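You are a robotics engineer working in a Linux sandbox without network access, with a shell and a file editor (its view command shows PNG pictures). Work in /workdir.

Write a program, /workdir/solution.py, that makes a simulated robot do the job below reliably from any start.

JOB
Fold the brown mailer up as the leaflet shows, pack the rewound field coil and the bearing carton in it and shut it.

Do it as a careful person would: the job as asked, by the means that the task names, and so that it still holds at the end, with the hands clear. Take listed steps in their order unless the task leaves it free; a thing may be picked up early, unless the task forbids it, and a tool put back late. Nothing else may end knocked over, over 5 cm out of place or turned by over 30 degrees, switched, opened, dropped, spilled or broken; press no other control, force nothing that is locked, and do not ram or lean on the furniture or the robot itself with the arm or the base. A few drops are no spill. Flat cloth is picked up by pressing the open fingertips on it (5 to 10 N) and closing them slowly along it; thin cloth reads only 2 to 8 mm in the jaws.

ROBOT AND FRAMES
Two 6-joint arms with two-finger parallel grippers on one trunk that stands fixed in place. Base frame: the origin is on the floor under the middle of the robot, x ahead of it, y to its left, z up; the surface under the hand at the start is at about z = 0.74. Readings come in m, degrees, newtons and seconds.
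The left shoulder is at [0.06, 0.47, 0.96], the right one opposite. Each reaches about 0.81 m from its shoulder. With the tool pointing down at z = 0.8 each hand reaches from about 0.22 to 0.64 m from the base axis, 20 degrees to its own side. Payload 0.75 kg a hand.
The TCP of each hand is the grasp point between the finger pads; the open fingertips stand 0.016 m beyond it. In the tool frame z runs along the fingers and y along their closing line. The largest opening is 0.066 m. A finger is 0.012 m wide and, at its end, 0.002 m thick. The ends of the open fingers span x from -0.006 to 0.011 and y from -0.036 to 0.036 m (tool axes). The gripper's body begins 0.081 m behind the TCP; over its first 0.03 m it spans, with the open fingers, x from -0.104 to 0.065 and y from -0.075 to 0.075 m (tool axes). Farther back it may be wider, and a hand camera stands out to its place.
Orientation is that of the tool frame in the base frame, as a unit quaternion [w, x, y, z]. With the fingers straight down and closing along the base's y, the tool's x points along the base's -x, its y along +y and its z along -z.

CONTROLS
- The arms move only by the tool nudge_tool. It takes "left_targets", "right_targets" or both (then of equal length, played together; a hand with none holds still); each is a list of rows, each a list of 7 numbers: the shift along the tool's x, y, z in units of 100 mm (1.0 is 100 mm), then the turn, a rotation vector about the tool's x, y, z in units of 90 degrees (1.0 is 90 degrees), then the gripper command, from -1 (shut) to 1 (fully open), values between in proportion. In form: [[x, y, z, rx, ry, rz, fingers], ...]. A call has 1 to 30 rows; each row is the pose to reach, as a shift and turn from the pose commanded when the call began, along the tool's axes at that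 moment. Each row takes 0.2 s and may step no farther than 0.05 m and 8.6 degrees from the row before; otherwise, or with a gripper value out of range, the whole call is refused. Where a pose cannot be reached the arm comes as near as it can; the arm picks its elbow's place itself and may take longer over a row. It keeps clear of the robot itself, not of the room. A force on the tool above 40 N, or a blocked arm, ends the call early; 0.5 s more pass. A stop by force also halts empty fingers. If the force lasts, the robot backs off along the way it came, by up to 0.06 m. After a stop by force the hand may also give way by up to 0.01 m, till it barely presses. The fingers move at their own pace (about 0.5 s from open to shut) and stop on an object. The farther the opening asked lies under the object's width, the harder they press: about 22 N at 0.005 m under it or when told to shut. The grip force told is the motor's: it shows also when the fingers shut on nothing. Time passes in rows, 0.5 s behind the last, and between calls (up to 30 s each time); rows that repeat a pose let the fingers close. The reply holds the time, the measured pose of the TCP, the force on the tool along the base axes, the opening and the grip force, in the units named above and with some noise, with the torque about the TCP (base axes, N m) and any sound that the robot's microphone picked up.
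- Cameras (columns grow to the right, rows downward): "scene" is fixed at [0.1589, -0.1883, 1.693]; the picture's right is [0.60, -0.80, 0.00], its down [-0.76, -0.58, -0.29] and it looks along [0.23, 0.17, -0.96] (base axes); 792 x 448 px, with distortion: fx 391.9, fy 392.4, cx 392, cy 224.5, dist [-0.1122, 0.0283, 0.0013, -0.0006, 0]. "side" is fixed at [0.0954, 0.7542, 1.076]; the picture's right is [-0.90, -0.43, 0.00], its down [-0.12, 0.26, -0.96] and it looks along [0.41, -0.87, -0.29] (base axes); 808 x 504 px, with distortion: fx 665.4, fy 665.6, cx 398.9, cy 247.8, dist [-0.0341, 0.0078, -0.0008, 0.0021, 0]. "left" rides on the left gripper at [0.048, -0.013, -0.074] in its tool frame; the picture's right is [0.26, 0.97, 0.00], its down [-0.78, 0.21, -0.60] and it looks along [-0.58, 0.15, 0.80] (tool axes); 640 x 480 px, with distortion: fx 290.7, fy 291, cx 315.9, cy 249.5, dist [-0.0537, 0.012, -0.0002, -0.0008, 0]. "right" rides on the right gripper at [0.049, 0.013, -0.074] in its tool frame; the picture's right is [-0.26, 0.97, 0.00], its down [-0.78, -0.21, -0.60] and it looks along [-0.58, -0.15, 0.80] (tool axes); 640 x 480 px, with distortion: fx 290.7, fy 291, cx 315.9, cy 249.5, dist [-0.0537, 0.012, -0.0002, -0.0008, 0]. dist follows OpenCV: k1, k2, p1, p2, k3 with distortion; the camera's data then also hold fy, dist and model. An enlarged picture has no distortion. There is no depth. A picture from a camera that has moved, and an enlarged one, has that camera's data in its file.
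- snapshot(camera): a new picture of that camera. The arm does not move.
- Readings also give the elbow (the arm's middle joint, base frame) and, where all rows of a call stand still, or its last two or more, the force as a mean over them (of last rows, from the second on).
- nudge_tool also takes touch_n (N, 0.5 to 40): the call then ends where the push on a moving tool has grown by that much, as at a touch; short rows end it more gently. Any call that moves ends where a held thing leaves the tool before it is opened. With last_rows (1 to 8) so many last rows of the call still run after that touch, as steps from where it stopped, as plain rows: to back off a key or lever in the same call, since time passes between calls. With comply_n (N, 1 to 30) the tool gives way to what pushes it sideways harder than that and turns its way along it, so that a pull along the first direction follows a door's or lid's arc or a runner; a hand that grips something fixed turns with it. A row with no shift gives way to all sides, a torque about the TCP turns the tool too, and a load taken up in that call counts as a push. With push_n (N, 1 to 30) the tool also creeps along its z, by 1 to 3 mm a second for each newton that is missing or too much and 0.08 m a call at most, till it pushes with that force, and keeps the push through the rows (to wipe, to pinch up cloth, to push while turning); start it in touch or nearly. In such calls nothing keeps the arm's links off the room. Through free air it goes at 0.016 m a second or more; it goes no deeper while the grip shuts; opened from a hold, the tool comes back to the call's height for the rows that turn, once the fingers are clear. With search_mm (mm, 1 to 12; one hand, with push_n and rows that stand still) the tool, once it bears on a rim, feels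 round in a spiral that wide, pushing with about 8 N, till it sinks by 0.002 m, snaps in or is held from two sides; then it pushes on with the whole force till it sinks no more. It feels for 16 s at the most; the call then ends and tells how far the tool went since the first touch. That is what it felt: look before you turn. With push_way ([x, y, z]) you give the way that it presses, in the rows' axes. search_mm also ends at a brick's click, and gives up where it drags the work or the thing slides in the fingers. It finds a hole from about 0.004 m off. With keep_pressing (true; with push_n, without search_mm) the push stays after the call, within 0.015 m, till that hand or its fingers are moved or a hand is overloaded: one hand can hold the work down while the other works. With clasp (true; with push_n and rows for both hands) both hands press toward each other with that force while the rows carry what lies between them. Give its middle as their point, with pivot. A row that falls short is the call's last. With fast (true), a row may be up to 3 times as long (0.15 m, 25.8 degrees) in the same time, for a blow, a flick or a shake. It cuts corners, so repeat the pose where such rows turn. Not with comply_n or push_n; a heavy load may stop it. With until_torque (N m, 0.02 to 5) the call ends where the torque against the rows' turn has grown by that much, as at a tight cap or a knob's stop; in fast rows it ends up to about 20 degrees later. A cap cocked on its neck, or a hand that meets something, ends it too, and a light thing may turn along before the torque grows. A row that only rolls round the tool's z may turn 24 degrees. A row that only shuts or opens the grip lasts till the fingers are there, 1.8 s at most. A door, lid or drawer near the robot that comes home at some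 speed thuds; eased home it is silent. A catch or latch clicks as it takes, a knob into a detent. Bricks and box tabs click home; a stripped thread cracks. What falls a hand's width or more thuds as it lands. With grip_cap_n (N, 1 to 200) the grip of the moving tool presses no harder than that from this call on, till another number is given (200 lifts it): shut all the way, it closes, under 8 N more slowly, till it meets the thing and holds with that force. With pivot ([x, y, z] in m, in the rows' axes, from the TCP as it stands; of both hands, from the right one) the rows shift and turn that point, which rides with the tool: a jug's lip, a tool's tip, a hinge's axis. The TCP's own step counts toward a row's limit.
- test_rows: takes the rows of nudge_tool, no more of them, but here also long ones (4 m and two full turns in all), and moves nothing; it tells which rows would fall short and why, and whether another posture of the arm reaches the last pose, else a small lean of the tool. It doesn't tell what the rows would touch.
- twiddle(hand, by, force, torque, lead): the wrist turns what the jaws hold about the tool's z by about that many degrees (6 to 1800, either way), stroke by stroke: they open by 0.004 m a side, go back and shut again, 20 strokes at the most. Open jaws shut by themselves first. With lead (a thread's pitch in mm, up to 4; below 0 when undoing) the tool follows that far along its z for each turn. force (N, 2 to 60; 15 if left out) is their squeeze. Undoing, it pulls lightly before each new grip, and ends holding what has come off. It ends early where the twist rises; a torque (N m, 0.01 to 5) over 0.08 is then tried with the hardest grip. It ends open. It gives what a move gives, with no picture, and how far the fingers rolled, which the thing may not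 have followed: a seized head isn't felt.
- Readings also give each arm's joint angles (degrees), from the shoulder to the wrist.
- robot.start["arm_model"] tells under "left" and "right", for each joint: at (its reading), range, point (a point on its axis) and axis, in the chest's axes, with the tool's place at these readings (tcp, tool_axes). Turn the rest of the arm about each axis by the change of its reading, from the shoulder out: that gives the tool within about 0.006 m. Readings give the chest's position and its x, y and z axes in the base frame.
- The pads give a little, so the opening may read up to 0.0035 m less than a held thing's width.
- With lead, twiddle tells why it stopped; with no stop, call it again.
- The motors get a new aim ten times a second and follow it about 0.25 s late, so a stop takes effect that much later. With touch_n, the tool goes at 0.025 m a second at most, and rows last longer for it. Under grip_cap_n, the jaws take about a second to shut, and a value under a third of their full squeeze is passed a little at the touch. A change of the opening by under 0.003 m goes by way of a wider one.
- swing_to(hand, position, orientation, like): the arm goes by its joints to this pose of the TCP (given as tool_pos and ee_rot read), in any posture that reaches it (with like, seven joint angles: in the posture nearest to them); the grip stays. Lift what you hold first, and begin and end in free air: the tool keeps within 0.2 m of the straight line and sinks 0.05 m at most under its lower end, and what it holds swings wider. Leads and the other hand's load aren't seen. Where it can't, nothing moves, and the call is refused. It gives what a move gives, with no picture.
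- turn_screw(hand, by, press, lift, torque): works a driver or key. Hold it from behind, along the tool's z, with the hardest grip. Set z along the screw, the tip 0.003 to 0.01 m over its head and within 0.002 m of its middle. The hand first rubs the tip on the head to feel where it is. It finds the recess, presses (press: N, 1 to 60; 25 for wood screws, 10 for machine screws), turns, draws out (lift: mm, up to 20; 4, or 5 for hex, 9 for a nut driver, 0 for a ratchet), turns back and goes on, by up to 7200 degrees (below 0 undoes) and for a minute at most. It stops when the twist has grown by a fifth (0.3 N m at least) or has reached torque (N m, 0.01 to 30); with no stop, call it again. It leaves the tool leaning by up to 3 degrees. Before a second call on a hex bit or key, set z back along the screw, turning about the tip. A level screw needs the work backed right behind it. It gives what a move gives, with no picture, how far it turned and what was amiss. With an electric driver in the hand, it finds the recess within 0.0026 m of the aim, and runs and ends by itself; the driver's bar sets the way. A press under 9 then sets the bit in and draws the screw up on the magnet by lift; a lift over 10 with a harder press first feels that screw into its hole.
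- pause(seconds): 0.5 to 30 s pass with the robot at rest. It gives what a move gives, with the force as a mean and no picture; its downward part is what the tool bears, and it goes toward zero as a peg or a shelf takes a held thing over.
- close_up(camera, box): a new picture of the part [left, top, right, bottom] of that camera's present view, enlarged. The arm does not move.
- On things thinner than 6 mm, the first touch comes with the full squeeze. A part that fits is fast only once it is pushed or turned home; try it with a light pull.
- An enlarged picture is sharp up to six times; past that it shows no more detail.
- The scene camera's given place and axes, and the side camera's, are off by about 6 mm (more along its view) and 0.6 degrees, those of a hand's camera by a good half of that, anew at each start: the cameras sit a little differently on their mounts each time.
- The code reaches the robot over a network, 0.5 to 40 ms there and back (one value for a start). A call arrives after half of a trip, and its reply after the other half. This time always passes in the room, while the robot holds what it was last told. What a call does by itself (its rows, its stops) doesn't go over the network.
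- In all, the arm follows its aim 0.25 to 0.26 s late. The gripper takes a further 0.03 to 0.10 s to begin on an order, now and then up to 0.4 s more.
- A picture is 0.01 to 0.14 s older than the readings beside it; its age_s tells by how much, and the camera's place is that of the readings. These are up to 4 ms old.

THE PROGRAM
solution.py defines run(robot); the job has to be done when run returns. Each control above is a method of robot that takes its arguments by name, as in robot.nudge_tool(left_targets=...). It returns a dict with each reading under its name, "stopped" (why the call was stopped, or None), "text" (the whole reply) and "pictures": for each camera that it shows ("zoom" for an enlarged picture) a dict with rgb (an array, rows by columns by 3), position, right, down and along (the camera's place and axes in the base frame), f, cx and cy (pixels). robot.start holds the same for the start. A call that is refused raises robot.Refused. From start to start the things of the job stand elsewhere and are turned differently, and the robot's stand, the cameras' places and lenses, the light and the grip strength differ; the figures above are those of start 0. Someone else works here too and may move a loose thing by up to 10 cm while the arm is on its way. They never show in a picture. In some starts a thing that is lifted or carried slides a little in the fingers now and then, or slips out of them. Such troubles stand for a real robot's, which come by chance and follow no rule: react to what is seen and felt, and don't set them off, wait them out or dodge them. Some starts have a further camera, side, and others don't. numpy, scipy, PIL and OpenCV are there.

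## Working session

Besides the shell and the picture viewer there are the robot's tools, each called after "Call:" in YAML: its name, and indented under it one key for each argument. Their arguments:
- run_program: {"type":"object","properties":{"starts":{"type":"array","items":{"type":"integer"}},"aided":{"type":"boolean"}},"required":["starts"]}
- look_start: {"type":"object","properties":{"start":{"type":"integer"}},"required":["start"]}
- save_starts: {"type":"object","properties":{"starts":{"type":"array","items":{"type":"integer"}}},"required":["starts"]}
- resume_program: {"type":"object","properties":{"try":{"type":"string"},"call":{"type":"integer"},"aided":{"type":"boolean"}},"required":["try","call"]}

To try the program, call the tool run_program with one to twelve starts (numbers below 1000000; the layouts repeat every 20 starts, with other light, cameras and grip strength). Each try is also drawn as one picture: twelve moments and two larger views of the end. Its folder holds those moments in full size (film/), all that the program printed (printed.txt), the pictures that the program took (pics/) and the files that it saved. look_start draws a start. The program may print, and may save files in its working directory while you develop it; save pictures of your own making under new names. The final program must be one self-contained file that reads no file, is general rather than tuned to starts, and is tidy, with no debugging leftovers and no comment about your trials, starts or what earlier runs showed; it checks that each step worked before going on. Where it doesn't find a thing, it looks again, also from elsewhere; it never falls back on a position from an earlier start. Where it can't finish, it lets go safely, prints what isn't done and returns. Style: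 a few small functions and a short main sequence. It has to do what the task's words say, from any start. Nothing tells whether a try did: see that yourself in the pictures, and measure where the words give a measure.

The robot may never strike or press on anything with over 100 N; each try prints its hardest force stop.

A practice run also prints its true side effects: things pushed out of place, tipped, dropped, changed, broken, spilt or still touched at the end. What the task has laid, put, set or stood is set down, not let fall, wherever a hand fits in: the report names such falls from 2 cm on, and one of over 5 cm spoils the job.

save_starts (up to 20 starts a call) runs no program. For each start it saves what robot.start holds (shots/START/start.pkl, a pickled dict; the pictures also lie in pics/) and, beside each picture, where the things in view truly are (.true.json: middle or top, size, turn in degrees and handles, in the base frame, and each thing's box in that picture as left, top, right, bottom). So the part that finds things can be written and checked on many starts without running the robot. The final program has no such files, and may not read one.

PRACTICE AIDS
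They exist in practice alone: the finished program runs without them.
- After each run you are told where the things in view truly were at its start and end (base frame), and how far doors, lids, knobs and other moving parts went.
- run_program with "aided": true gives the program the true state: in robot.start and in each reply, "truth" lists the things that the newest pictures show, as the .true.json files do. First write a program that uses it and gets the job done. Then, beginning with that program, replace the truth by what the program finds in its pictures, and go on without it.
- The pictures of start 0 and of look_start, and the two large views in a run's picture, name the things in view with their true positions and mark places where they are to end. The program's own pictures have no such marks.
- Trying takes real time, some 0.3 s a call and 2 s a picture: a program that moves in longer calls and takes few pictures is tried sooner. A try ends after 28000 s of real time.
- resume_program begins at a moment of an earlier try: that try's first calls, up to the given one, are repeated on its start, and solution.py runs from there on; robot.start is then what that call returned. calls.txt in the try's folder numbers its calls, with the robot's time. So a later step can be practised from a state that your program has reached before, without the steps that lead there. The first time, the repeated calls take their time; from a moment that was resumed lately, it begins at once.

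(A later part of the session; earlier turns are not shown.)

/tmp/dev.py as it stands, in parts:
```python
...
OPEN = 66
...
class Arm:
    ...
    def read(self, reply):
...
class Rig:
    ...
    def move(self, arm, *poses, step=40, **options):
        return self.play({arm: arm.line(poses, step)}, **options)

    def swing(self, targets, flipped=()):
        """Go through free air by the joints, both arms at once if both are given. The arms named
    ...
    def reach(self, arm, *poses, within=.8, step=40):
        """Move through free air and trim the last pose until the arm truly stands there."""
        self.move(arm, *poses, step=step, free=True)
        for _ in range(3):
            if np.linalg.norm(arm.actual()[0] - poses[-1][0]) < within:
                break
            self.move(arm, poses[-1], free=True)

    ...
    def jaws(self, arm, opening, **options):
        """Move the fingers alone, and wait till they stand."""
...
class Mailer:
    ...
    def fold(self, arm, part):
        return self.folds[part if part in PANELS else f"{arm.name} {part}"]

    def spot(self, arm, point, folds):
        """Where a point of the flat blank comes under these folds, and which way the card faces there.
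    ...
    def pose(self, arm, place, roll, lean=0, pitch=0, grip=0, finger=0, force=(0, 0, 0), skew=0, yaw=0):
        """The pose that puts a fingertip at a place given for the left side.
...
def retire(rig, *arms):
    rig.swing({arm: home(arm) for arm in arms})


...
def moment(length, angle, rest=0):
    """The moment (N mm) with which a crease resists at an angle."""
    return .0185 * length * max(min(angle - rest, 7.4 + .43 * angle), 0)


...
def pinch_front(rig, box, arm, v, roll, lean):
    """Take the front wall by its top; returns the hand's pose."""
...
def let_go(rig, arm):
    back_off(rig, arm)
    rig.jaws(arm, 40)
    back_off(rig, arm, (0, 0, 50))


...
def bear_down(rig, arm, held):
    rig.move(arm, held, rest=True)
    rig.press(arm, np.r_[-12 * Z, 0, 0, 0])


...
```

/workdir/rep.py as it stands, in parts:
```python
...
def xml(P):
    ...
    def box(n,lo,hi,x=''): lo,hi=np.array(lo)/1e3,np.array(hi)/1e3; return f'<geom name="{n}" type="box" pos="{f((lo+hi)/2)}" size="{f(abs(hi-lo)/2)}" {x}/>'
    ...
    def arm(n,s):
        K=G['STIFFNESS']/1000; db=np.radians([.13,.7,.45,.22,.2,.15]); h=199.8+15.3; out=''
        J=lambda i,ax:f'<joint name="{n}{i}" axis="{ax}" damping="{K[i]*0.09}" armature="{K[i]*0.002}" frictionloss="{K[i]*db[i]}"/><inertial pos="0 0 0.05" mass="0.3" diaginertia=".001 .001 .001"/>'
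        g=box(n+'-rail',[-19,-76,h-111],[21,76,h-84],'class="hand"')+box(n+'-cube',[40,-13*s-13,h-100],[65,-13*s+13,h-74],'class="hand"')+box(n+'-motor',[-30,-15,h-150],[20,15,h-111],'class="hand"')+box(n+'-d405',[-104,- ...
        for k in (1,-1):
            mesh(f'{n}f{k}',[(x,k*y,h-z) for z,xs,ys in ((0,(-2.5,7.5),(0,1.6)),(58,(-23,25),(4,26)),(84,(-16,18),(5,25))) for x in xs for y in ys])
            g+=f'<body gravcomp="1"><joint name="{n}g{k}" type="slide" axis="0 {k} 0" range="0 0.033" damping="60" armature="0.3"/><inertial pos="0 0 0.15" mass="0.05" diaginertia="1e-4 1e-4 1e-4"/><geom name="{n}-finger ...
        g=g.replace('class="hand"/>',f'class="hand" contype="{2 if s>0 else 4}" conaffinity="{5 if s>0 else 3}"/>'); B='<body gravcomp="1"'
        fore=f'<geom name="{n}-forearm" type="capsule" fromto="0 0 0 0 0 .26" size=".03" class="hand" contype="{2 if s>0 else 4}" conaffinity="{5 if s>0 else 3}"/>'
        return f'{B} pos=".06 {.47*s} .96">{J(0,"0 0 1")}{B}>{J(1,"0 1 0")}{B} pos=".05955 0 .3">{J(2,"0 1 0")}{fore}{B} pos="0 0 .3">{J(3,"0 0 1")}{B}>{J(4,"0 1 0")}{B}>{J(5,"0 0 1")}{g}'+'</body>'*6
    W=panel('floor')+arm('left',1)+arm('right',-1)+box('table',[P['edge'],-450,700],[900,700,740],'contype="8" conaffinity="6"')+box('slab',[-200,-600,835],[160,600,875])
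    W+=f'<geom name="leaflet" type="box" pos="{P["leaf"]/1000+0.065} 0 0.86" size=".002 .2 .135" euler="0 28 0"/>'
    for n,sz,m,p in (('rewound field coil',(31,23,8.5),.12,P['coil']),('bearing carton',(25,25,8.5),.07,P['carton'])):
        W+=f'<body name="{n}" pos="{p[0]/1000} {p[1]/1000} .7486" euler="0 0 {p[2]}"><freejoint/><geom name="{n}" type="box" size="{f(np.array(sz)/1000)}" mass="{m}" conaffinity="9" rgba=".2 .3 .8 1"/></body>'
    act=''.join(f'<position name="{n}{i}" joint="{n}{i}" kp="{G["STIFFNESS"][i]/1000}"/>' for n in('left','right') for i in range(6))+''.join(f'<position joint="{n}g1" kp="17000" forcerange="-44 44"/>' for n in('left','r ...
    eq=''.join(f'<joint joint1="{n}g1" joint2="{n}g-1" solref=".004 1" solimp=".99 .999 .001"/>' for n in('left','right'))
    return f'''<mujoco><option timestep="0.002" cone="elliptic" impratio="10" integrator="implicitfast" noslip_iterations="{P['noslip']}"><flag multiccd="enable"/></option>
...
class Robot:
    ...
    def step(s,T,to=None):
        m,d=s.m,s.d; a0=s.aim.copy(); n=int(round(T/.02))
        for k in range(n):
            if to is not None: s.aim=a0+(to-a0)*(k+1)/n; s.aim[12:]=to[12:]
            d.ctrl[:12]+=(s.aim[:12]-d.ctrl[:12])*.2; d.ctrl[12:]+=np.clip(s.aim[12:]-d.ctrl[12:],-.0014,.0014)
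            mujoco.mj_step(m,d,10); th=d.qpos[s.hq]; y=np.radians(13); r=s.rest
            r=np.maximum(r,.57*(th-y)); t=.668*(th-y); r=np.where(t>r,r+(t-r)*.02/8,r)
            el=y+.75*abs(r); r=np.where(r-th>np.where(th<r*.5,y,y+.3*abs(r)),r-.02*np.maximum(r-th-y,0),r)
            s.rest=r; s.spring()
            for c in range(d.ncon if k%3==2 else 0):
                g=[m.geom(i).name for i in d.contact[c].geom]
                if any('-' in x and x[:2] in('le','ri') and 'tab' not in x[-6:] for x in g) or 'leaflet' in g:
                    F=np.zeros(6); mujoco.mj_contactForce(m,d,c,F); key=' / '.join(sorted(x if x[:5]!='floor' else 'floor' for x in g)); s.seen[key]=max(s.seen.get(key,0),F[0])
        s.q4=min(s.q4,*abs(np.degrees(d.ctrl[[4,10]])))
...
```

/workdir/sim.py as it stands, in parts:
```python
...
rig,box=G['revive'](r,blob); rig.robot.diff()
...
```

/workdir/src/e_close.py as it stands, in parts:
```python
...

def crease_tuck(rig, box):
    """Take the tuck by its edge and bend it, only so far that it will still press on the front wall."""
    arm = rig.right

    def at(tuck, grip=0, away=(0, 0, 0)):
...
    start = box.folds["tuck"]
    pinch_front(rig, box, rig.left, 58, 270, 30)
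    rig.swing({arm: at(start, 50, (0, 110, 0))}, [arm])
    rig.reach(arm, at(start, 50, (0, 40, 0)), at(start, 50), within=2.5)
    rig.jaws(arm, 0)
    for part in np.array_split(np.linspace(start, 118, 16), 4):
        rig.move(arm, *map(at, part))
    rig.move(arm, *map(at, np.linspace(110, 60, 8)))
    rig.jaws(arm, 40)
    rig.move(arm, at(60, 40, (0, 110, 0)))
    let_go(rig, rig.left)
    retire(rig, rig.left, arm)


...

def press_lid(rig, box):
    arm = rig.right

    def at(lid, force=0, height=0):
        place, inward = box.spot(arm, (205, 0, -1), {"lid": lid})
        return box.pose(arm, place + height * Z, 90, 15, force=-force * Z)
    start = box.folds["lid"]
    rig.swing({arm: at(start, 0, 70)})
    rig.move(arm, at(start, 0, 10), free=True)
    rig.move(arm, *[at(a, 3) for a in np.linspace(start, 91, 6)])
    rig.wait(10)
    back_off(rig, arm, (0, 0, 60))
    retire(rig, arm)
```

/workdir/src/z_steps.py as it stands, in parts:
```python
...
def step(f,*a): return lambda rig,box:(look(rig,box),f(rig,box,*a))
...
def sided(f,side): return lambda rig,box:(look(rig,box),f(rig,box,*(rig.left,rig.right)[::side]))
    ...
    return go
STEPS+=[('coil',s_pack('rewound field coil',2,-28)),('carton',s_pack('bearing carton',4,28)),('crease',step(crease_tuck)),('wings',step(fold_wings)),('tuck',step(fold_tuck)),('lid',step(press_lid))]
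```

View /workdir/runs/037_start0/film.png

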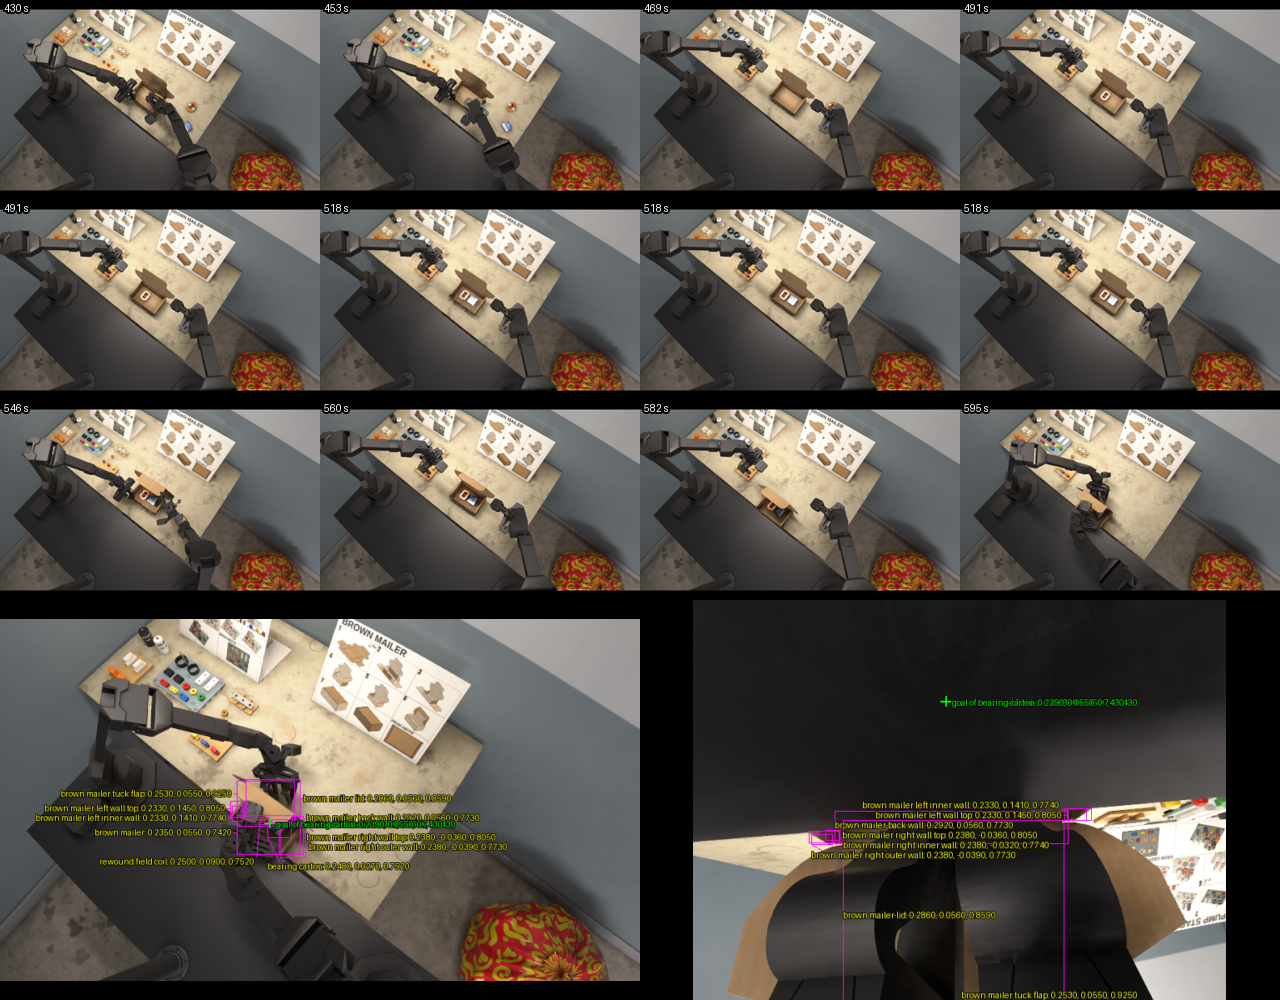

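```bash
cd /workdir
python3 - <<'E'
s=open('src/e_close.py').read()
i=s.index('def crease_tuck'); j=s.index('def press_lid')
s=s[:i]+'''def hold_front(rig, box, arm):
    bear_down(rig, arm, pinch_front(rig, box, arm, 40, 270, 30))


def crease_tuck(rig, box, arm, holder):
    """Take the tuck by its edge and bend it, only so far that it will still press on the front wall."""
    def at(tuck, grip=0, away=(0, 0, 0)):
        place, _ = box.spot(arm, (260, 66, 1.5), {"tuck": tuck})
        return box.pose(arm, place + away, 180, 90, box.folds["back"] + box.folds["lid"] + tuck, grip, skew=20)
    start = box.folds["tuck"]
    hold_front(rig, box, holder)
    rig.swing({arm: at(start, 50, (0, 110, 0))}, [arm])
    rig.reach(arm, at(start, 50, (0, 40, 0)), at(start, 50), within=2.5)
    rig.jaws(arm, 0)
    rig.move(arm, *map(at, np.linspace(start, 118, 9)), *map(at, np.linspace(104, 60, 4)))
    rig.jaws(arm, 40)
    rig.move(arm, at(60, 40, (0, 110, 0)))
    let_go(rig, holder)
    retire(rig, arm, holder)


def fold_wing(rig, box, arm, holder):
    """Sweep a wing round with one finger and squeeze it on the lid, so that it springs back to square."""
    start = box.fold(arm, "wing")

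    def at(wing, push=1, away=(0, 0, 0), slack=0):
        yielded = np.interp(wing - start, [0, 15, 45, 100], [0, 1, 1, .2])
        folds = {"back": box.folds["back"] + 3 * yielded, "lid": box.folds["lid"] + 9 * yielded}
        edge, inward = box.spot(arm, (181, 136, 0), folds | {"wing": wing})
        _, face = box.spot(arm, (181, 136, 0), folds | {"wing": max(wing, 45)})
        grip = np.interp(wing, [90, 110, 140, 170], [52, 46, 31, 12]) + slack
        return box.pose(arm, edge - 14 * np.cross(face, Z) - slack * X / 2 + away, 90, 75, sum(folds.values()) - 90, grip, -1,
                        push * inward * moment(100, wing, start) / 40, yaw=np.interp(wing, [45, 90], [20, 0]))
    hold_front(rig, box, holder)
    rig.swing({arm: at(start, 0, (20, 70, 20))}, [arm])
    rig.move(arm, at(start, 0, (18, 30, 0)), at(start, 0, (12, 0, 0)), free=True)
    for part in np.array_split(np.linspace(start, 170, 20), 5):
        rig.move(arm, *map(at, part))
    rig.move(arm, *[at(170, 0, slack=-12)] * 2)
    rig.move(arm, *[at(a, 0, slack=10) for a in np.linspace(160, 80, 7)], at(80, 0, (0, 70, 20), 10))
    let_go(rig, holder)
    retire(rig, arm, holder)


def shut_lid(rig, box):
    """Bring the lid down by its tuck, and swing the tuck in behind the front wall while the other hand backs the mailer."""
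    left, right, start, lid = rig.left, rig.right, box.folds["tuck"], box.folds["lid"]

    def stop(away=(0, 0, 0)):
        return box.pose(left, np.add((66, 0, 35), away), 180, 28, -20, 50)

    def at(tuck, lid, push=1, away=(0, 0, 0)):
        place, inward = box.spot(right, (272, 0, -1), {"back": 88, "lid": lid, "tuck": tuck})
        return box.pose(right, place + away, 90, np.interp(tuck + lid, [60, 120], [15, 32]),
                        force=push * inward * moment(155, tuck, start - 8) / 44, yaw=70)
    rig.swing({right: at(start, lid, 0, (5, 20, 50))})
    rig.move(right, at(start, lid, 0, (0, 0, 12)), free=True)
    for part in np.array_split(np.linspace(lid, 46, 8), 2):
        rig.move(right, *[at(start + 4, a) for a in part])
    rig.swing({left: stop((30, 40, 110))})
    rig.move(left, stop((15, 0, 0)), stop())
    for part in np.array_split(np.linspace(start + 8, 112, 9), 3):
        rig.move(right, *[at(a, 48) for a in part])
    rig.move(right, at(112, 57), at(111, 64))
    rig.move(right, at(110, 68))
    rig.move(right, at(110, 68, 0, (-8, 0, 6)), at(110, 68, 0, (-20, 0, 70)))
    rig.move(left, stop((15, 0, 0)), stop((30, 40, 110)))
    retire(rig, left, right)


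'''+s[j:]
open('src/e_close.py','w').write(s)
s=open('src/z_steps.py').read()
s=s.replace("('crease',step(crease_tuck)),('wings',step(fold_wings)),('tuck',step(fold_tuck))","('crease',sided(crease_tuck,-1)),('wingR',sided(fold_wing,-1)),('wingL',sided(fold_wing,1)),('tuck',step(shut_lid))")
open('src/z_steps.py','w').write(s)
s=open('rep.py').read()
s=s.replace("(31,23,8.5),.12","(31,23,8.5),.02").replace("(25,25,8.5),.07","(25,25,8.5),.015")
open('rep.py','w').write(s)
E
python3 sim.py crease lid film=3 "views=((250,30),)" "rng=(28,58)" | cut -c1-250
```

```text
32 t66 L26 tip(-57,39,106.2) e(-0.4,-0.5,0.2) op50.0 | 
33 t67 L3 tip(-56,40,51.1) e(0.0,0.0,0.1) op50.0 | 
34 t68 L2 tip(-57,40,51.1) e(-0.4,-0.4,0.1) op2.7 | F=89 at=(353,35,1,h-4,t0)
35 t69 L2 tip(-58,39,51.3) e(-1.0,-1.1,0.3) op2.7 | at=(352,34,1,h-4,t0)
36 t70 L2 tip(-59,38,51.5) e(-2.0,-2.1,0.4) op2.7 | at=(351,33,1,h-4,t0)
37 t71 L1 tip(-62,35,51.3) e(-5.4,-5.1,0.3) op2.6 | F=87 at=(349,30,1,h-4,t0)
38 t76 R23 tip(74,-176,204.5) e(-0.2,0.1,0.3) op50.0 | F=88 at=(342,25,1,h-4,t0)
39 t77 R4 tip(74,-66,204.8) e(-0.4,0.4,0.6) op50.0 | at=(341,25,1,h-4,t0)
40 t78 R2 tip(72,-63,205.2) e(-2.6,3.1,0.9) op2.2 | F=89 L=-3 T=2 at=(341,28,0,h-3,t0)
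41 t79 R2 tip(68,-59,206.0) e(-6.4,6.9,1.8) op2.4 | F=90 L=0 T=0 at=(344,33,1,h-4,t0)
42 t84 R25 tip(36,-59,192.3) e(-10.0,6.9,1.2) op2.4 | F=85 L=4 T=57 ri=91 at=(354,34,1,h-8,t0)
43 t85 R2 tip(47,-66,192.0) e(0.6,0.3,1.0) op40.0 | F=90 L=0 T=53 at=(354,39,0,h-8,t0)
44 t86 R3 tip(46,-176,191.1) e(-0.1,0.2,0.1) op40.0 | F=91 L=-1 ri=90 at=(355,42,0,h-10,t0)
45 t87 L1 tip(-57,41,50.7) e(-0.0,0.8,-0.2) op2.6 | F=89 L=0 at=(353,38,1,h-4,t1)
46 t88 L2 tip(-57,40,51.0) e(-0.2,0.1,0.0) op40.0 | at=(353,38,0,h-4,t0)
47 t89 L3 tip(-57,40,100.9) e(-0.2,-0.0,-0.1) op40.0 | 
48 t95 L26 tip(-21,237,144.7) e(0.0,0.1,-0.0) op66.0 R26 tip(21,-267,145.0) e(0.6,-0.4,0.3) op66.0 | 
== crease 34s q4>3 F=89 B=85 T=53 lfe=90 lbe=90 lo=90 lt=89 li=90 rfe=90 rbe=90 ro=90 rt=89 ri=90 at=(353,38,0,h-4,t0) 
    front / L-f1 19.5; front l / L-f1 10.6; front / L-f-1 23.6; front l / L-f-1 11.6; R-f1 / tuck 19.9; R-f-1 / tuck 19.1
49 t101 L26 tip(-57,40,106.0) e(-0.2,-0.1,0.0) op50.0 | 
50 t102 L3 tip(-57,40,51.0) e(-0.2,-0.1,0.1) op50.0 | 
51 t103 L2 tip(-57,40,51.0) e(-0.5,-0.3,-0.0) op2.7 | at=(354,38,0,h-4,t0)
52 t104 L2 tip(-57,40,51.0) e(-0.5,-0.3,-0.0) op2.7 | 
53 t104 L2 tip(-57,40,51.0) e(-0.5,-0.3,-0.0) op2.7 | 
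54 t105 L1 tip(-55,43,50.7) e(1.9,3.1,-0.2) op2.6 | F=91 at=(354,40,0,h-5,t0)
55 t110 R20 tip(123,-205,143.3) e(-0.2,0.2,0.1) op52.0 | L=-1 li=91 ro=89 at=(356,44,0,h-7,t0)
56 t111 R4 tip(115,-135,123.5) e(0.2,0.0,0.3) op52.0 | at=(357,44,0,h-7,t0)
57 t112 R4 tip(61,-130,125.2) e(-1.4,0.3,-0.6) op51.9 | B=86 L=12 rw=24
58 t114 R4 tip(43,-106,123.3) e(-3.0,1.0,-1.0) op51.9 | B=88 L=7 rw=60 ro=90
59 t115 R4 tip(52,-79,126.9) e(3.4,-1.4,-0.0) op49.5 | F=88 B=87 L=1 rw=88 at=(362,44,2,h-3,t1)
60 t116 R4 tip(70,-64,129.3) e(17.7,-8.7,2.4) op34.0 | B=85 rw=100 at=(367,48,1,h1,t1)
61 t117 R4 tip(93,-60,129.4) e(30.3,-16.8,3.3) op12.8 | F=89 L=-6 T=52 rw=101 at=(370,51,1,h2,t1)
62 t118 R2 tip(92,-60,129.5) e(29.2,-17.6,3.1) op-1.1 | L=-9 rw=86 at=(370,51,1,h3,t1)
63 t121 R9 tip(46,-163,145.5) e(0.2,-0.2,0.0) op62.0 | F=86 L=0 li=90 rw=54 at=(358,39,0,h-4,t0)
64 t121 L1 tip(-56,41,50.8) e(0.4,0.6,-0.2) op2.7 | F=87 L=1 ro=89 at=(357,39,1,h-3,t0)
65 t122 L2 tip(-56,40,51.1) e(0.2,0.1,0.1) op40.0 | at=(357,39,0,h-3,t0)
66 t123 L3 tip(-56,40,101.0) e(0.2,0.2,-0.0) op40.0 | 
67 t130 L30 tip(-22,225,141.8) e(0.0,0.0,-0.0) op66.0 R30 tip(18,-270,144.8) e(0.4,-0.4,0.1) op66.0 | 
68 t131 L2 tip(-20,234,144.7) e(0.0,0.0,0.0) op66.0 R2 tip(18,-270,144.8) e(0.4,-0.4,0.1) op66.0 | 
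== wingR 36s q4>1 F=87 B=85 L=1 T=52 lfe=90 lbe=90 lo=90 lt=89 li=90 rfe=90 rbe=90 rw=54 ro=89 rt=89 ri=90 at=(357,39,0,h-3,t0) 
    front / L-f1 18.7; front l / L-f1 11.1; front / L-f-1 21.2; front l / L-f-1 8.7; R wing / R-f1 7.4; R wing / R-f-1 6.5; lid / R-f-1 1.3
69 t137 R27 tip(-56,-40,106.0) e(0.7,-0.3,0.0) op50.0 | 
70 t138 R3 tip(-56,-40,50.9) e(0.6,-0.4,-0.0) op50.0 | 
71 t139 R2 tip(-57,-40,51.1) e(-0.1,0.3,0.1) op2.7 | F=88 ro=90 at=(359,39,1,h-4,t0)
72 t140 R2 tip(-57,-39,51.3) e(-0.8,1.0,0.2) op2.7 | li=91 at=(359,40,1,h-4,t0)
73 t140 R2 tip(-58,-38,51.4) e(-1.5,1.5,0.3) op2.7 | L=2 ro=89 at=(359,40,1,h-5,t0)
74 t141 R1 tip(-61,-37,51.3) e(-4.2,3.0,0.3) op2.6 | F=87 at=(357,42,1,h-4,t0)
75 t146 L22 tip(122,205,143.6) e(-0.1,-0.2,0.1) op52.0 | at=(351,46,2,h-4,t1)
76 t147 L4 tip(114,134,127.7) e(-0.6,-1.1,4.1) op52.0 | at=(350,47,2,h-4,t1)
77 t149 L4 tip(61,130,123.8) e(-0.8,0.4,-2.0) op51.9 | F=88 L=9 lw=36 rw=48 at=(349,46,0,h-4,t0)
78 t150 L4 tip(46,109,122.2) e(0.3,1.8,-1.8) op51.9 | B=87 L=6 lw=66 rw=46 at=(350,45,1,h-5,t1)
79 t151 L4 tip(53,83,124.0) e(4.9,5.0,-2.5) op49.4 | F=90 B=86 L=0 lw=95 at=(352,42,1,h-6,t1)
80 t152 L4 tip(65,67,125.0) e(14.0,12.2,-1.6) op34.5 | F=91 B=85 L=-3 lw=105 ro=90 at=(358,35,1,h-10,t0)
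81 t154 L4 tip(82,60,126.1) e(19.8,17.3,0.1) op13.7 | T=51 lw=125 lt=90 at=(362,31,0,h-12,t0)
82 t155 L2 tip(80,62,126.7) e(18.5,19.3,0.5) op9.9 | L=-1 lw=133 lt=89 at=(361,33,1,h-11,t0)
83 t157 L9 tip(46,164,144.0) e(0.5,0.7,-1.3) op62.0 | F=87 L=1 lw=70 rw=40 ro=89 at=(351,45,1,h-4,t0)
84 t158 R1 tip(-66,-35,51.5) e(-9.5,5.2,0.4) op2.7 | F=88 at=(350,45,1,h-4,t0)
85 t159 R2 tip(-55,-41,50.6) e(1.2,-0.8,-0.4) op40.0 | at=(350,45,0,h-4,t0)
86 t160 R3 tip(-56,-40,101.0) e(0.7,-0.2,0.0) op40.0 | 
87 t166 L30 tip(-20,233,144.0) e(-0.1,0.1,-0.7) op66.0 R30 tip(0,-232,135.2) e(-0.0,-0.1,-0.0) op66.0 | 
88 t168 L5 tip(-20,233,144.0) e(-0.1,0.1,-0.7) op66.0 R5 tip(8,-272,144.7) e(-0.1,-0.1,-0.0) op66.0 | 
== wingL 37s q4>0 F=88 B=85 L=1 T=51 lfe=90 lbe=90 lw=70 lo=90 lt=89 li=91 rfe=90 rbe=90 rw=40 ro=89 rt=89 ri=90 at=(350,45,0,h-4,t0) 
    front / R-f1 15.9; front r / R-f1 10.4; front / R-f-1 11.6; front r / R-f-1 24.9; L wing / L-f-1 16.2; R wing / R-rail 1.6; L-f1 / lid 22.1
89 t171 R12 tip(33,-19,254.1) e(-1.2,0.6,0.5) op-1.0 | 
90 t172 R3 tip(30,-0,216.0) e(0.1,-0.1,0.4) op-1.0 | 
91 t173 R4 tip(-19,1,182.9) e(-2.8,0.9,-0.4) op-1.0 | L=19 T=66
92 t174 R4 tip(-61,-1,137.5) e(-0.3,-0.5,-1.4) op-1.0 | L=8 T=51 lw=69 lt=90 li=90
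93 t178 L16 tip(97,41,144.2) e(0.6,1.1,-0.8) op50.0 | L=9 lw=70 at=(360,12,0,h-18,t0)
94 t179 L4 tip(111,13,78.7) e(43.3,15.0,42.6) op49.9 | B=86 L=30 T=52 lw=75 lt=93 li=86 at=(367,2,22,h-15,t22)
95 t180 R3 tip(-53,-4,119.4) e(6.7,-3.7,-2.7) op-1.0 | at=(367,1,22,h-15,t22)
96 t182 R3 tip(-33,-8,107.9) e(17.6,-7.5,-1.8) op-1.0 | L=29
97 t183 R3 tip(-10,-11,102.5) e(27.6,-10.2,1.4) op-1.0 | 
98 t184 R2 tip(-20,-1,91.4) e(24.7,-1.4,18.0) op-0.9 | F=89 L=22 lw=76 li=87 at=(362,6,16,h-18,t16)
99 t184 R1 tip(-21,-5,73.2) e(24.5,-5.0,7.3) op-1.0 | F=90 B=87 L=28 lw=75 ro=90 at=(365,5,21,h-18,t22)
100 t185 R3 tip(-65,-0,135.9) e(1.0,-0.2,0.1) op-1.0 | F=89 at=(365,6,22,h-18,t22)
101 t187 L5 tip(97,42,142.4) e(0.7,1.5,-2.6) op50.0 | L=9 T=51 lw=70 at=(360,8,0,h-19,t0)
102 t190 L15 tip(-17,227,144.2) e(0.1,0.2,-0.5) op66.0 R15 tip(20,-277,144.6) e(0.0,-0.2,-0.1) op66.0 | B=86 L=11 T=52 rw=39 ro=89 at=(295,-65,0,h37,t0)
== tuck 23s q4>48 F=89 B=86 L=11 T=52 lfe=90 lbe=90 lw=70 lo=90 lt=93 li=87 rfe=90 rbe=90 rw=39 ro=89 rt=89 ri=90 at=(295,-65,0,h37,t0) 
    R-f-1 / tuck 1.6; L wing / L-f-1 4.6; L-cube / lid 8.6; L wing / L-f1 20.2; L top / L-f1 47.7; L-f-1 / lid 6.4; front l / R-f-1 8.5; front / R-f-1 4.9; R wing / R-f-1 1.4
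103 t192 R7 tip(52,1,219.6) e(-0.4,1.1,0.2) op-1.0 | at=(295,-40,0,h46,t0)
104 t193 R3 tip(56,1,169.0) e(3.0,0.5,9.5) op-1.0 | L=29 T=87 lw=69 at=(296,-39,13,h46,t13)
105 t195 R6 tip(-11,-2,84.7) e(12.8,-2.4,13.3) op-1.1 | L=30 T=120 lw=67 lt=94 li=86 rw=40 at=(295,-40,3,h45,t3)
106 t205 | L=36 T=117 lw=41 lo=89 lt=93 rw=39 rt=93 ri=88 at=(299,-42,4,h47,t4)
107 t206 R4 tip(-24,-1,130.0) e(-0.2,-1.1,-1.4) op-1.0 | L=12 T=70 lw=57 rt=92 at=(300,-33,0,h45,t0)
108 t208 R7 tip(-58,-167,143.2) e(-1.2,-0.1,-1.5) op66.0 | T=71 at=(299,-38,0,h48,t0)
== lid 18s q4>50 F=89 B=86 L=12 T=71 lfe=90 lbe=90 lw=57 lo=89 lt=93 li=86 rfe=90 rbe=90 rw=39 ro=89 rt=92 ri=88 at=(299,-38,0,h48,t0) 
    R-f1 / tuck 3.1; R-f-1 / tuck 13.8; lid / R-rail 5.3; R-rail / tuck 22.5
```

View /workdir/tmp/a.png

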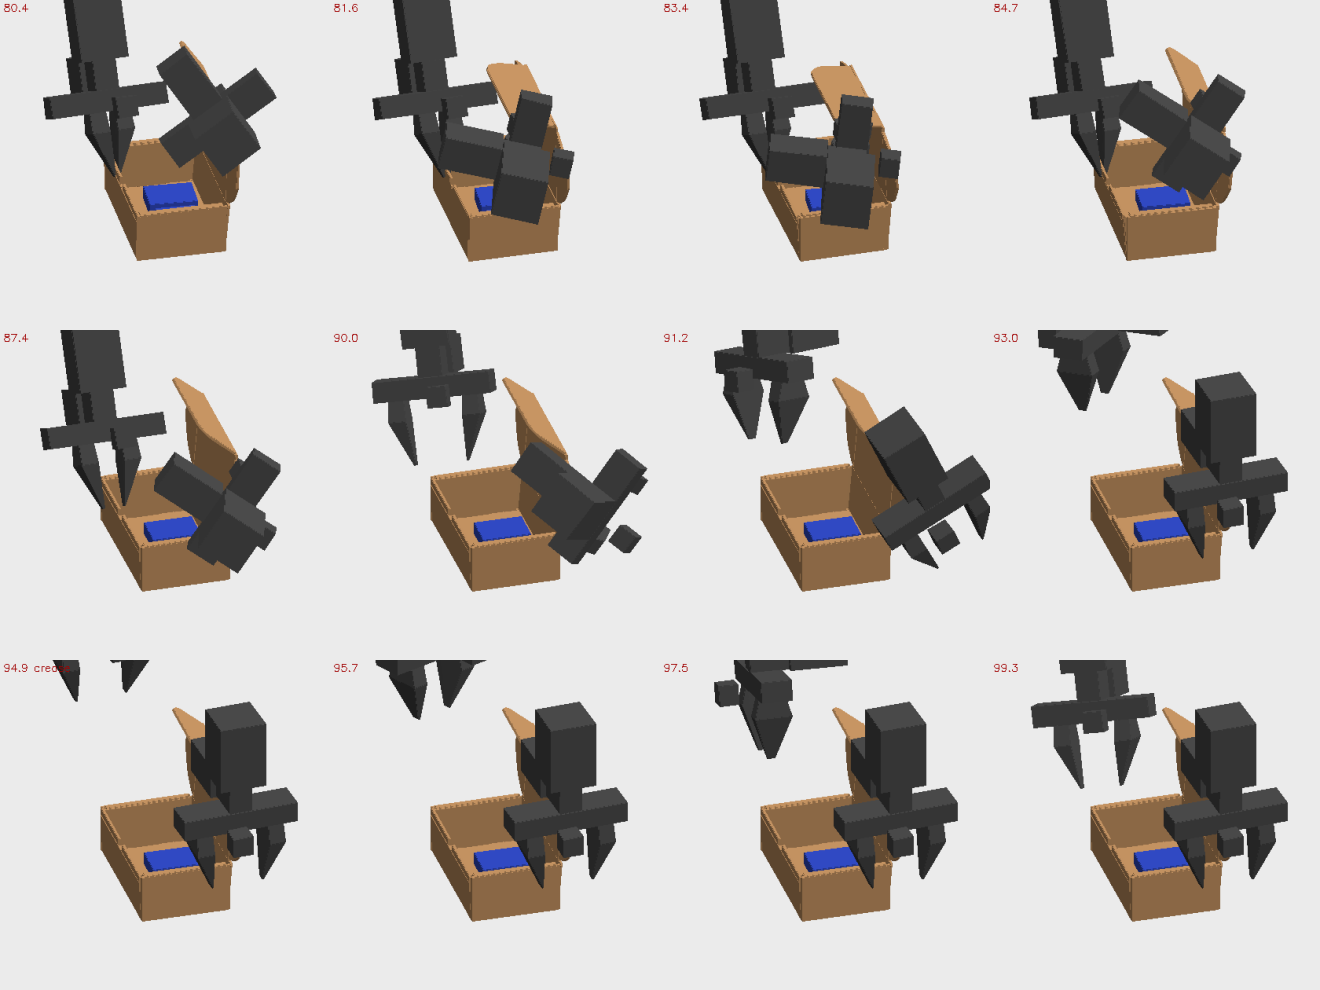

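```bash
cd /workdir && python3 - <<'E'
s=open('rep.py').read()
s=s.replace("""conaffinity="{5 if s>0 else 3}"/></body>'""","""conaffinity="{5 if s>0 else 3}"/>{pads}</body>'""")
s=s.replace("""            g+=f'<body gravcomp="1"><joint name="{n}g{k}\"""","""            pads=''.join(f'<geom name="{n}-finger{k} pad{i}" type="sphere" size=".0009" pos="{x/1000} {k*.0005} {(h-z)/1000}" class="hand" friction="{P["mu"]}" contype="{2 if s>0 else 4}" conaffinity="1"/>' for i,(x,z) in enumerate(((-2,1),(7,1),(-3,4),(8,4))))
            g+=f'<body gravcomp="1"><joint name="{n}g{k}\"""")
s=s.replace("key=' / '.join(sorted(x if x[:5]!='floor' else 'floor' for x in g))","key=' / '.join(sorted(x.split(' pad')[0] if x[:5]!='floor' else 'floor' for x in g))")
open('rep.py','w').write(s)
s=open('src/e_close.py').read()
i=s.index('        grip = np.interp(wing'); j=s.index('    let_go(rig, holder)',i)
s=s[:i]+'''        grip = np.interp(wing, [100, 125, 145, 170], [OPEN - 10, 48, 30, 12]) + slack
        force = inward if wing < 90 else -Y * np.interp(wing, [90, 120, 150], [1, 1.1, .5])
        return box.pose(arm, edge - 14 * np.cross(face, Z) - slack * X / 2 + away, 90, 75, sum(folds.values()) - 90, grip, -1,
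                        push * force * moment(100, wing, start) / 40, yaw=np.interp(wing, [45, 90], [20, 0]))
    hold_front(rig, box, holder)
    rig.swing({arm: at(start, 0, (20, 70, 20), 10)}, [arm])
    rig.move(arm, at(start, 0, (18, 30, 0), 10), at(start, 0, (12, 0, 0), 10), free=True)
    for part in np.array_split(np.linspace(start, 170, 20), 7):
        rig.move(arm, *map(at, part))
    rig.move(arm, *[at(170, 0, slack=-12)] * 2)
    rig.move(arm, *[at(a, 0, slack=10) for a in np.linspace(160, 80, 7)], at(80, 0, (0, 70, 20), 10))
'''+s[j:]
s=s.replace("[100, 125, 145, 170], [OPEN - 10, 48, 30, 12]) + slack","[100, 125, 145, 170], [OPEN, 48, 30, 12]) + slack").replace("grip = np.interp(wing, [100, 125, 145, 170], [OPEN, 48, 30, 12]) + slack","grip = min(np.interp(wing, [100, 125, 145, 170], [OPEN, 48, 30, 12]) + slack, OPEN)")
open('src/e_close.py','w').write(s)
E
python3 sim.py coil carton x=345 y=40 v=0 "set={'front':88,'back':85,'ear':89,'outer':90,'top':90,'inner':90}" | cut -c1-200;  python3 sim.py crease wingR film=3 "views=((250,30),)" "rng=(-30,-10)" | cut -c1-250
```

```text
rewound field coil [ 8. 28. 11.] 175.40410435699496
bearing carton [  25. -324.    8.] 40.0
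== coil 24s q4>50 F=88 B=85 lfe=90 lbe=90 lo=90 lt=89 li=90 rfe=90 rbe=90 ro=90 rt=89 ri=90 at=(351,35,0,h-5,t0) 
    rewound field coil / R-f1 5.7; rewound field coil / R-f-1 5.7
{'rewound field coil / right-finger1': np.float64(5.728603217289321), 'rewound field coil / right-finger-1': np.float64(5.663683636493634)}
{}Traceback (most recent call last):
  File "/workdir/sim.py", line 16, in <module>
    print(f'== {n} {r.d.time-t:.0f}s q4>{r.q4:.0f}',rig.robot.state(),'\n   ','; '.join(f"{k.replace('left','L').replace('right','R').replace('finger','f')} {v:.1f}" for k,v in r.seen.items() if v>.02)); r.shot(n)
                                                                                                                                                                                                            ~~~~~~^^^
  File "/workdir/rep.py", line 123, in shot
    v=(v@d.geom_xmat[g].reshape(3,3).T+d.geom_xpos[g]-c)@V*size/getattr(s,'span',span)*[1,-1,1]+[size/2,size/2,0]; H=ConvexHull(v)
                                                                                                                     ~~~~~~~~~~^^^
  File "scipy/spatial/_qhull.pyx", line 2492, in scipy.spatial._qhull.ConvexHull.__init__
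  File "scipy/spatial/_qhull.pyx", line 356, in scipy.spatial._qhull._Qhull.__init__
scipy.spatial._qhull.QhullError: QH6154 Qhull precision error: Initial simplex is flat (facet 1 is coplanar with the interior point)

While executing:  | qhull i Qt
Options selected for Qhull 2020.2.r 2020/08/31:
  run-id 41440524  incidence  Qtriangulate  _pre-merge  _zero-centrum
  _max-width 1.5  Error-roundoff 1.6e-13  _one-merge 1.1e-12
  _near-inside 5.7e-12  Visible-distance 3.3e-13  U-max-coplanar 3.3e-13
  Width-outside 6.6e-13  _wide-facet 2e-12  _maxoutside 1.3e-12

precision problems (corrected unless 'Q0' or an error)
      3 degenerate hyperplanes recomputed with gaussian elimination
      3 nearly singular or axis-parallel hyperplanes
      3 zero divisors during back substitute
      3 zero divisors during gaussian elimination

The input to qhull appears to be less than 3 dimensional, or a
computation has overflowed.

Qhull could not construct a clearly convex simplex from points:
- p2(v4):    38    83 -1.2e+02
- p1(v3):    38    83 -1.2e+02
- p0(v2):    38    83 -1.2e+02
- p4(v1):    37    82 -1.2e+02

The center point is coplanar with a facet, or a vertex is coplanar
with a neighboring facet.  The maximum round off error for
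computing distances is 1.6e-13.  The center point, facets and distances
to the center point are as follows:

center point    37.84    82.78   -117.5

facet p1 p0 p4 distance=    0
facet p2 p0 p4 distance=    0
facet p2 p1 p4 distance=    0
facet p2 p1 p0 distance= -0.41

These points either have a maximum or minimum x-coordinate, or
they maximize the determinant for k coordinates.  Trial points
are first selected from points that maximize a coordinate.

The min and max coordinates for each dimension are:
  0:     36.73     38.21  difference= 1.475
  1:     82.46     82.89  difference= 0.4364
  2:    -118.2  -2.225e-308  difference= 118.2

If the input should be full dimensional, you have several options that
may determine an initial simplex:
  - use 'QJ'  to joggle the input and make it full dimensional
  - use 'QbB' to scale the points to the unit cube
  - use 'QR0' to randomly rotate the input for different maximum points
  - use 'Qs'  to search all points for the initial simplex
  - use 'En'  to specify a maximum roundoff error less than 1.6e-13.
  - trace execution with 'T3' to see the determinant for each point.

If the input is lower dimensional:
  - use 'QJ' to joggle the input and make it full dimensional
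  - use 'Qbk:0Bk:0' to delete coordinate k from the input.  You should
    pick the coordinate with the least range.  The hull will have the
    correct topology.
  - determine the flat containing the points, rotate the points
    into a coordinate plane, and delete the other coordinates.
  - add one or more points to make the input full dimensional.

Traceback (most recent call last):
  File "/workdir/sim.py", line 16, in <module>
    print(f'== {n} {r.d.time-t:.0f}s q4>{r.q4:.0f}',rig.robot.state(),'\n   ','; '.join(f"{k.replace('left','L').replace('right','R').replace('finger','f')} {v:.1f}" for k,v in r.seen.items() if v>.02)); r.shot(n)
                                                                                                                                                                                                            ~~~~~~^^^
  File "/workdir/rep.py", line 123, in shot
    v=(v@d.geom_xmat[g].reshape(3,3).T+d.geom_xpos[g]-c)@V*size/getattr(s,'span',span)*[1,-1,1]+[size/2,size/2,0]; H=ConvexHull(v)
                                                                                                                     ~~~~~~~~~~^^^
  File "scipy/spatial/_qhull.pyx", line 2492, in scipy.spatial._qhull.ConvexHull.__init__
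  File "scipy/spatial/_qhull.pyx", line 356, in scipy.spatial._qhull._Qhull.__init__
scipy.spatial._qhull.QhullError: QH6154 Qhull precision error: Initial simplex is flat (facet 1 is coplanar with the interior point)

While executing:  | qhull i Qt
Options selected for Qhull 2020.2.r 2020/08/31:
  run-id 41440524  incidence  Qtriangulate  _pre-merge  _zero-centrum
  _max-width 1.5  Error-roundoff 1.6e-13  _one-merge 1.1e-12
  _near-inside 5.7e-12  Visible-distance 3.3e-13  U-max-coplanar 3.3e-13
  Width-outside 6.6e-13  _wide-facet 2e-12  _maxoutside 1.3e-12

precision problems (corrected unless 'Q0' or an error)
      3 degenerate hyperplanes recomputed with gaussian elimination
      3 nearly singular or axis-parallel hyperplanes
      3 zero divisors during back substitute
      3 zero divisors during gaussian elimination

The input to qhull appears to be less than 3 dimensional, or a
computation has overflowed.

Qhull could not construct a clearly convex simplex from points:
- p2(v4):    38    83 -1.2e+02
- p1(v3):    38    83 -1.2e+02
- p0(v2):    38    83 -1.2e+02
- p4(v1):    37    82 -1.2e+02

The center point is coplanar with a facet, or a vertex is coplanar
with a neighboring facet.  The maximum round off error for
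computing distances is 1.6e-13.  The center point, facets and distances
to the center point are as follows:

center point    37.84    82.78   -117.5

facet p1 p0 p4 distance=    0
facet p2 p0 p4 distance=    0
facet p2 p1 p4 distance=    0
facet p2 p1 p0 distance= -0.41

These points either have a maximum or minimum x-coordinate, or
they maximize the determinant for k coordinates.  Trial points
are first selected from points that maximize a coordinate.

The min and max coordinates for each dimension are:
  0:     36.73     38.21  difference= 1.475
  1:     82.46     82.89  difference= 0.4364
  2:    -118.2  -2.225e-308  difference= 118.2

If the input should be full dimensional, you have several options that
may determine an initial simplex:
  - use 'QJ'  to joggle the input and make it full dimensional
  - use 'QbB' to scale the points to the unit cube
  - use 'QR0' to randomly rotate the input for different maximum points
  - use 'Qs'  to search all points for the initial simplex
  - use 'En'  to specify a maximum roundoff error less than 1.6e-13.
  - trace execution with 'T3' to see the determinant for each point.

If the input is lower dimensional:
  - use 'QJ' to joggle the input and make it full dimensional
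  - use 'Qbk:0Bk:0' to delete coordinate k from the input.  You should
    pick the coordinate with the least range.  The hull will have the
    correct topology.
  - determine the flat containing the points, rotate the points
    into a coordinate plane, and delete the other coordinates.
  - add one or more points to make the input full dimensional.


During handling of the above exception, another exception occurred:

Traceback (most recent call last):
  File "/workdir/sim.py", line 18, in <module>
    except Exception: traceback.print_exc(limit=-4); print(r.seen); r.shot('fail')
                                                                    ~~~~~~^^^^^^^^
  File "/workdir/rep.py", line 123, in shot
    v=(v@d.geom_xmat[g].reshape(3,3).T+d.geom_xpos[g]-c)@V*size/getattr(s,'span',span)*[1,-1,1]+[size/2,size/2,0]; H=ConvexHull(v)
                                                                                                                     ~~~~~~~~~~^^^
  File "scipy/spatial/_qhull.pyx", line 2492, in scipy.spatial._qhull.ConvexHull.__init__
  File "scipy/spatial/_qhull.pyx", line 356, in scipy.spatial._qhull._Qhull.__init__
scipy.spatial._qhull.QhullError: QH6154 Qhull precision error: Initial simplex is flat (facet 1 is coplanar with the interior point)

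While executing:  | qhull i Qt
Options selected for Qhull 2020.2.r 2020/08/31:
  run-id 41440524  incidence  Qtriangulate  _pre-merge  _zero-centrum
  _max-width 1.5  Error-roundoff 1.6e-13  _one-merge 1.1e-12
  _near-inside 5.7e-12  Visible-distance 3.3e-13  U-max-coplanar 3.3e-13
  Width-outside 6.6e-13  _wide-facet 2e-12  _maxoutside 1.3e-12

precision problems (corrected unless 'Q0' or an error)
      3 degenerate hyperplanes recomputed with gaussian elimination
      3 nearly singular or axis-parallel hyperplanes
      3 zero divisors during back substitute
      3 zero divisors during gaussian elimination

The input to qhull appears to be less than 3 dimensional, or a
computation has overflowed.

Qhull could not construct a clearly convex simplex from points:
- p2(v4):    38    83 -1.2e+02
- p1(v3):    38    83 -1.2e+02
- p0(v2):    38    83 -1.2e+02
- p4(v1):    37    82 -1.2e+02

The center point is coplanar with a facet, or a vertex is coplanar
with a neighboring facet.  The maximum round off error for
computing distances is 1.6e-13.  The center point, facets and distances
to the center point are as follows:

center point    37.84    82.78   -117.5

facet p1 p0 p4 distance=    0
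facet p2 p0 p4 distance=    0
facet p2 p1 p4 distance=    0
facet p2 p1 p0 distance= -0.41

These points either have a maximum or minimum x-coordinate, or
they maximize the determinant for k coordinates.  Trial points
are first selected from points that maximize a coordinate.

The min and max coordinates for each dimension are:
  0:     36.73     38.21  difference= 1.475
  1:     82.46     82.89  difference= 0.4364
  2:    -118.2  -2.225e-308  difference= 118.2

If the input should be full dimensional, you have several options that
may determine an initial simplex:
  - use 'QJ'  to joggle the input and make it full dimensional
  - use 'QbB' to scale the points to the unit cube
  - use 'QR0' to randomly rotate the input for different maximum points
  - use 'Qs'  to search all points for the initial simplex
  - use 'En'  to specify a maximum roundoff error less than 1.6e-13.
  - trace execution with 'T3' to see the determinant for each point.

If the input is lower dimensional:
  - use 'QJ' to joggle the input and make it full dimensional
  - use 'Qbk:0Bk:0' to delete coordinate k from the input.  You should
    pick the coordinate with the least range.  The hull will have the
    correct topology.
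  - determine the flat containing the points, rotate the points
    into a coordinate plane, and delete the other coordinates.
  - add one or more points to make the input full dimensional.

Traceback (most recent call last):
  File "/tmp/dev.py", line 212, in send
    self.take(self.robot.nudge_tool(**targets, **options))
              ~~~~~~~~~~~~~~~~~~~~~^^^^^^^^^^^^^^^^^^^^^^
  File "/tmp/dev.py", line 780, in call
    r=getattr(s.r,k)(**kw); s.n+=1; s.note(r) if 't' in r else None
  File "/workdir/rep.py", line 109, in nudge_tool
    s.step(.2,to)
    ~~~~~~^^^^^^^
  File "/workdir/rep.py", line 79, in step
    mujoco.mj_step(m,d,10); th=d.qpos[s.hq]; y=np.radians(13); r=s.rest
    ~~~~~~~~~~~~~~^^^^^^^^
mujoco.FatalError: mju_makeFrame: xaxis of contact frame undefined
Traceback (most recent call last):
  File "/workdir/sim.py", line 15, in <module>
    t=r.d.time; r.seen={}; r.q4=180; f(rig,box)
                                     ~^^^^^^^^^
  File "/tmp/dev.py", line 853, in <lambda>
    def sided(f,side): return lambda rig,box:(look(rig,box),f(rig,box,*(rig.left,rig.right)[::side]))
                                                            ~^^^^^^^^^^^^^^^^^^^^^^^^^^^^^^^^^^^^^^^
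  File "/tmp/dev.py", line 691, in crease_tuck
    hold_front(rig, box, holder)
    ~~~~~~~~~~^^^^^^^^^^^^^^^^^^
  File "/tmp/dev.py", line 682, in hold_front
    bear_down(rig, arm, pinch_front(rig, box, arm, 40, 270, 30))
                        ~~~~~~~~~~~^^^^^^^^^^^^^^^^^^^^^^^^^^^^
  File "/tmp/dev.py", line 477, in pinch_front
    rig.swing({arm: above})
    ~~~~~~~~~^^^^^^^^^^^^^^
  File "/tmp/dev.py", line 252, in swing
    return self.play(paths, free=True, grip_cap_n=200)
           ~~~~~~~~~^^^^^^^^^^^^^^^^^^^^^^^^^^^^^^^^^^
  File "/tmp/dev.py", line 235, in play
    done = self.send(plans, **options)
  File "/tmp/dev.py", line 212, in send
    self.take(self.robot.nudge_tool(**targets, **options))
              ~~~~~~~~~~~~~~~~~~~~~^^^^^^^^^^^^^^^^^^^^^^
  File "/tmp/dev.py", line 780, in call
    r=getattr(s.r,k)(**kw); s.n+=1; s.note(r) if 't' in r else None
  File "/workdir/rep.py", line 109, in nudge_tool
    s.step(.2,to)
    ~~~~~~^^^^^^^
  File "/workdir/rep.py", line 79, in step
    mujoco.mj_step(m,d,10); th=d.qpos[s.hq]; y=np.radians(13); r=s.rest
    ~~~~~~~~~~~~~~^^^^^^^^
mujoco.FatalError: mju_makeFrame: xaxis of contact frame undefined

During handling of the above exception, another exception occurred:

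Traceback (most recent call last):
  File "/workdir/sim.py", line 18, in <module>
    except Exception: traceback.print_exc(limit=-4); print(r.seen); r.shot('fail')
                                                                    ~~~~~~^^^^^^^^
  File "/workdir/rep.py", line 123, in shot
    v=(v@d.geom_xmat[g].reshape(3,3).T+d.geom_xpos[g]-c)@V*size/getattr(s,'span',span)*[1,-1,1]+[size/2,size/2,0]; H=ConvexHull(v)
                                                                                                                     ~~~~~~~~~~^^^
  File "scipy/spatial/_qhull.pyx", line 2492, in scipy.spatial._qhull.ConvexHull.__init__
  File "scipy/spatial/_qhull.pyx", line 356, in scipy.spatial._qhull._Qhull.__init__
scipy.spatial._qhull.QhullError: QH6154 Qhull precision error: Initial simplex is flat (facet 1 is coplanar with the interior point)

While executing:  | qhull i Qt
Options selected for Qhull 2020.2.r 2020/08/31:
  run-id 41490945  incidence  Qtriangulate  _pre-merge  _zero-centrum
  _max-width 1.5  Error-roundoff 2.9e-13  _one-merge 2e-12  _near-inside 1e-11
  Visible-distance 5.8e-13  U-max-coplanar 5.8e-13  Width-outside 1.2e-12
  _wide-facet 3.5e-12  _maxoutside 2.3e-12

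precision problems (corrected unless 'Q0' or an error)
      3 degenerate hyperplanes recomputed with gaussian elimination
      3 nearly singular or axis-parallel hyperplanes
      3 zero divisors during back substitute
      3 zero divisors during gaussian elimination

The input to qhull appears to be less than 3 dimensional, or a
computation has overflowed.

Qhull could not construct a clearly convex simplex from points:
- p2(v4): 2.1e+02    24 -1.9e+02
- p1(v3): 2.1e+02    24 -1.9e+02
- p0(v2): 2.1e+02    24 -1.9e+02
- p4(v1): 2.1e+02    23 -1.9e+02

The center point is coplanar with a facet, or a vertex is coplanar
with a neighboring facet.  The maximum round off error for
computing distances is 2.9e-13.  The center point, facets and distances
to the center point are as follows:

center point    209.7    23.49   -193.2

facet p1 p0 p4 distance= -1.8e-14
facet p2 p0 p4 distance= -1.8e-14
facet p2 p1 p4 distance= -1.8e-14
facet p2 p1 p0 distance= -0.42

These points either have a maximum or minimum x-coordinate, or
they maximize the determinant for k coordinates.  Trial points
are first selected from points that maximize a coordinate.

The min and max coordinates for each dimension are:
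  0:     209.2     209.8  difference= 0.624
  1:     22.86      23.7  difference= 0.843
  2:    -194.3  -2.225e-308  difference= 194.3

If the input should be full dimensional, you have several options that
may determine an initial simplex:
  - use 'QJ'  to joggle the input and make it full dimensional
  - use 'QbB' to scale the points to the unit cube
  - use 'QR0' to randomly rotate the input for different maximum points
  - use 'Qs'  to search all points for the initial simplex
  - use 'En'  to specify a maximum roundoff error less than 2.9e-13.
  - trace execution with 'T3' to see the determinant for each point.

If the input is lower dimensional:
  - use 'QJ' to joggle the input and make it full dimensional
  - use 'Qbk:0Bk:0' to delete coordinate k from the input.  You should
    pick the coordinate with the least range.  The hull will have the
    correct topology.
  - determine the flat containing the points, rotate the points
    into a coordinate plane, and delete the other coordinates.
  - add one or more points to make the input full dimensional.
```

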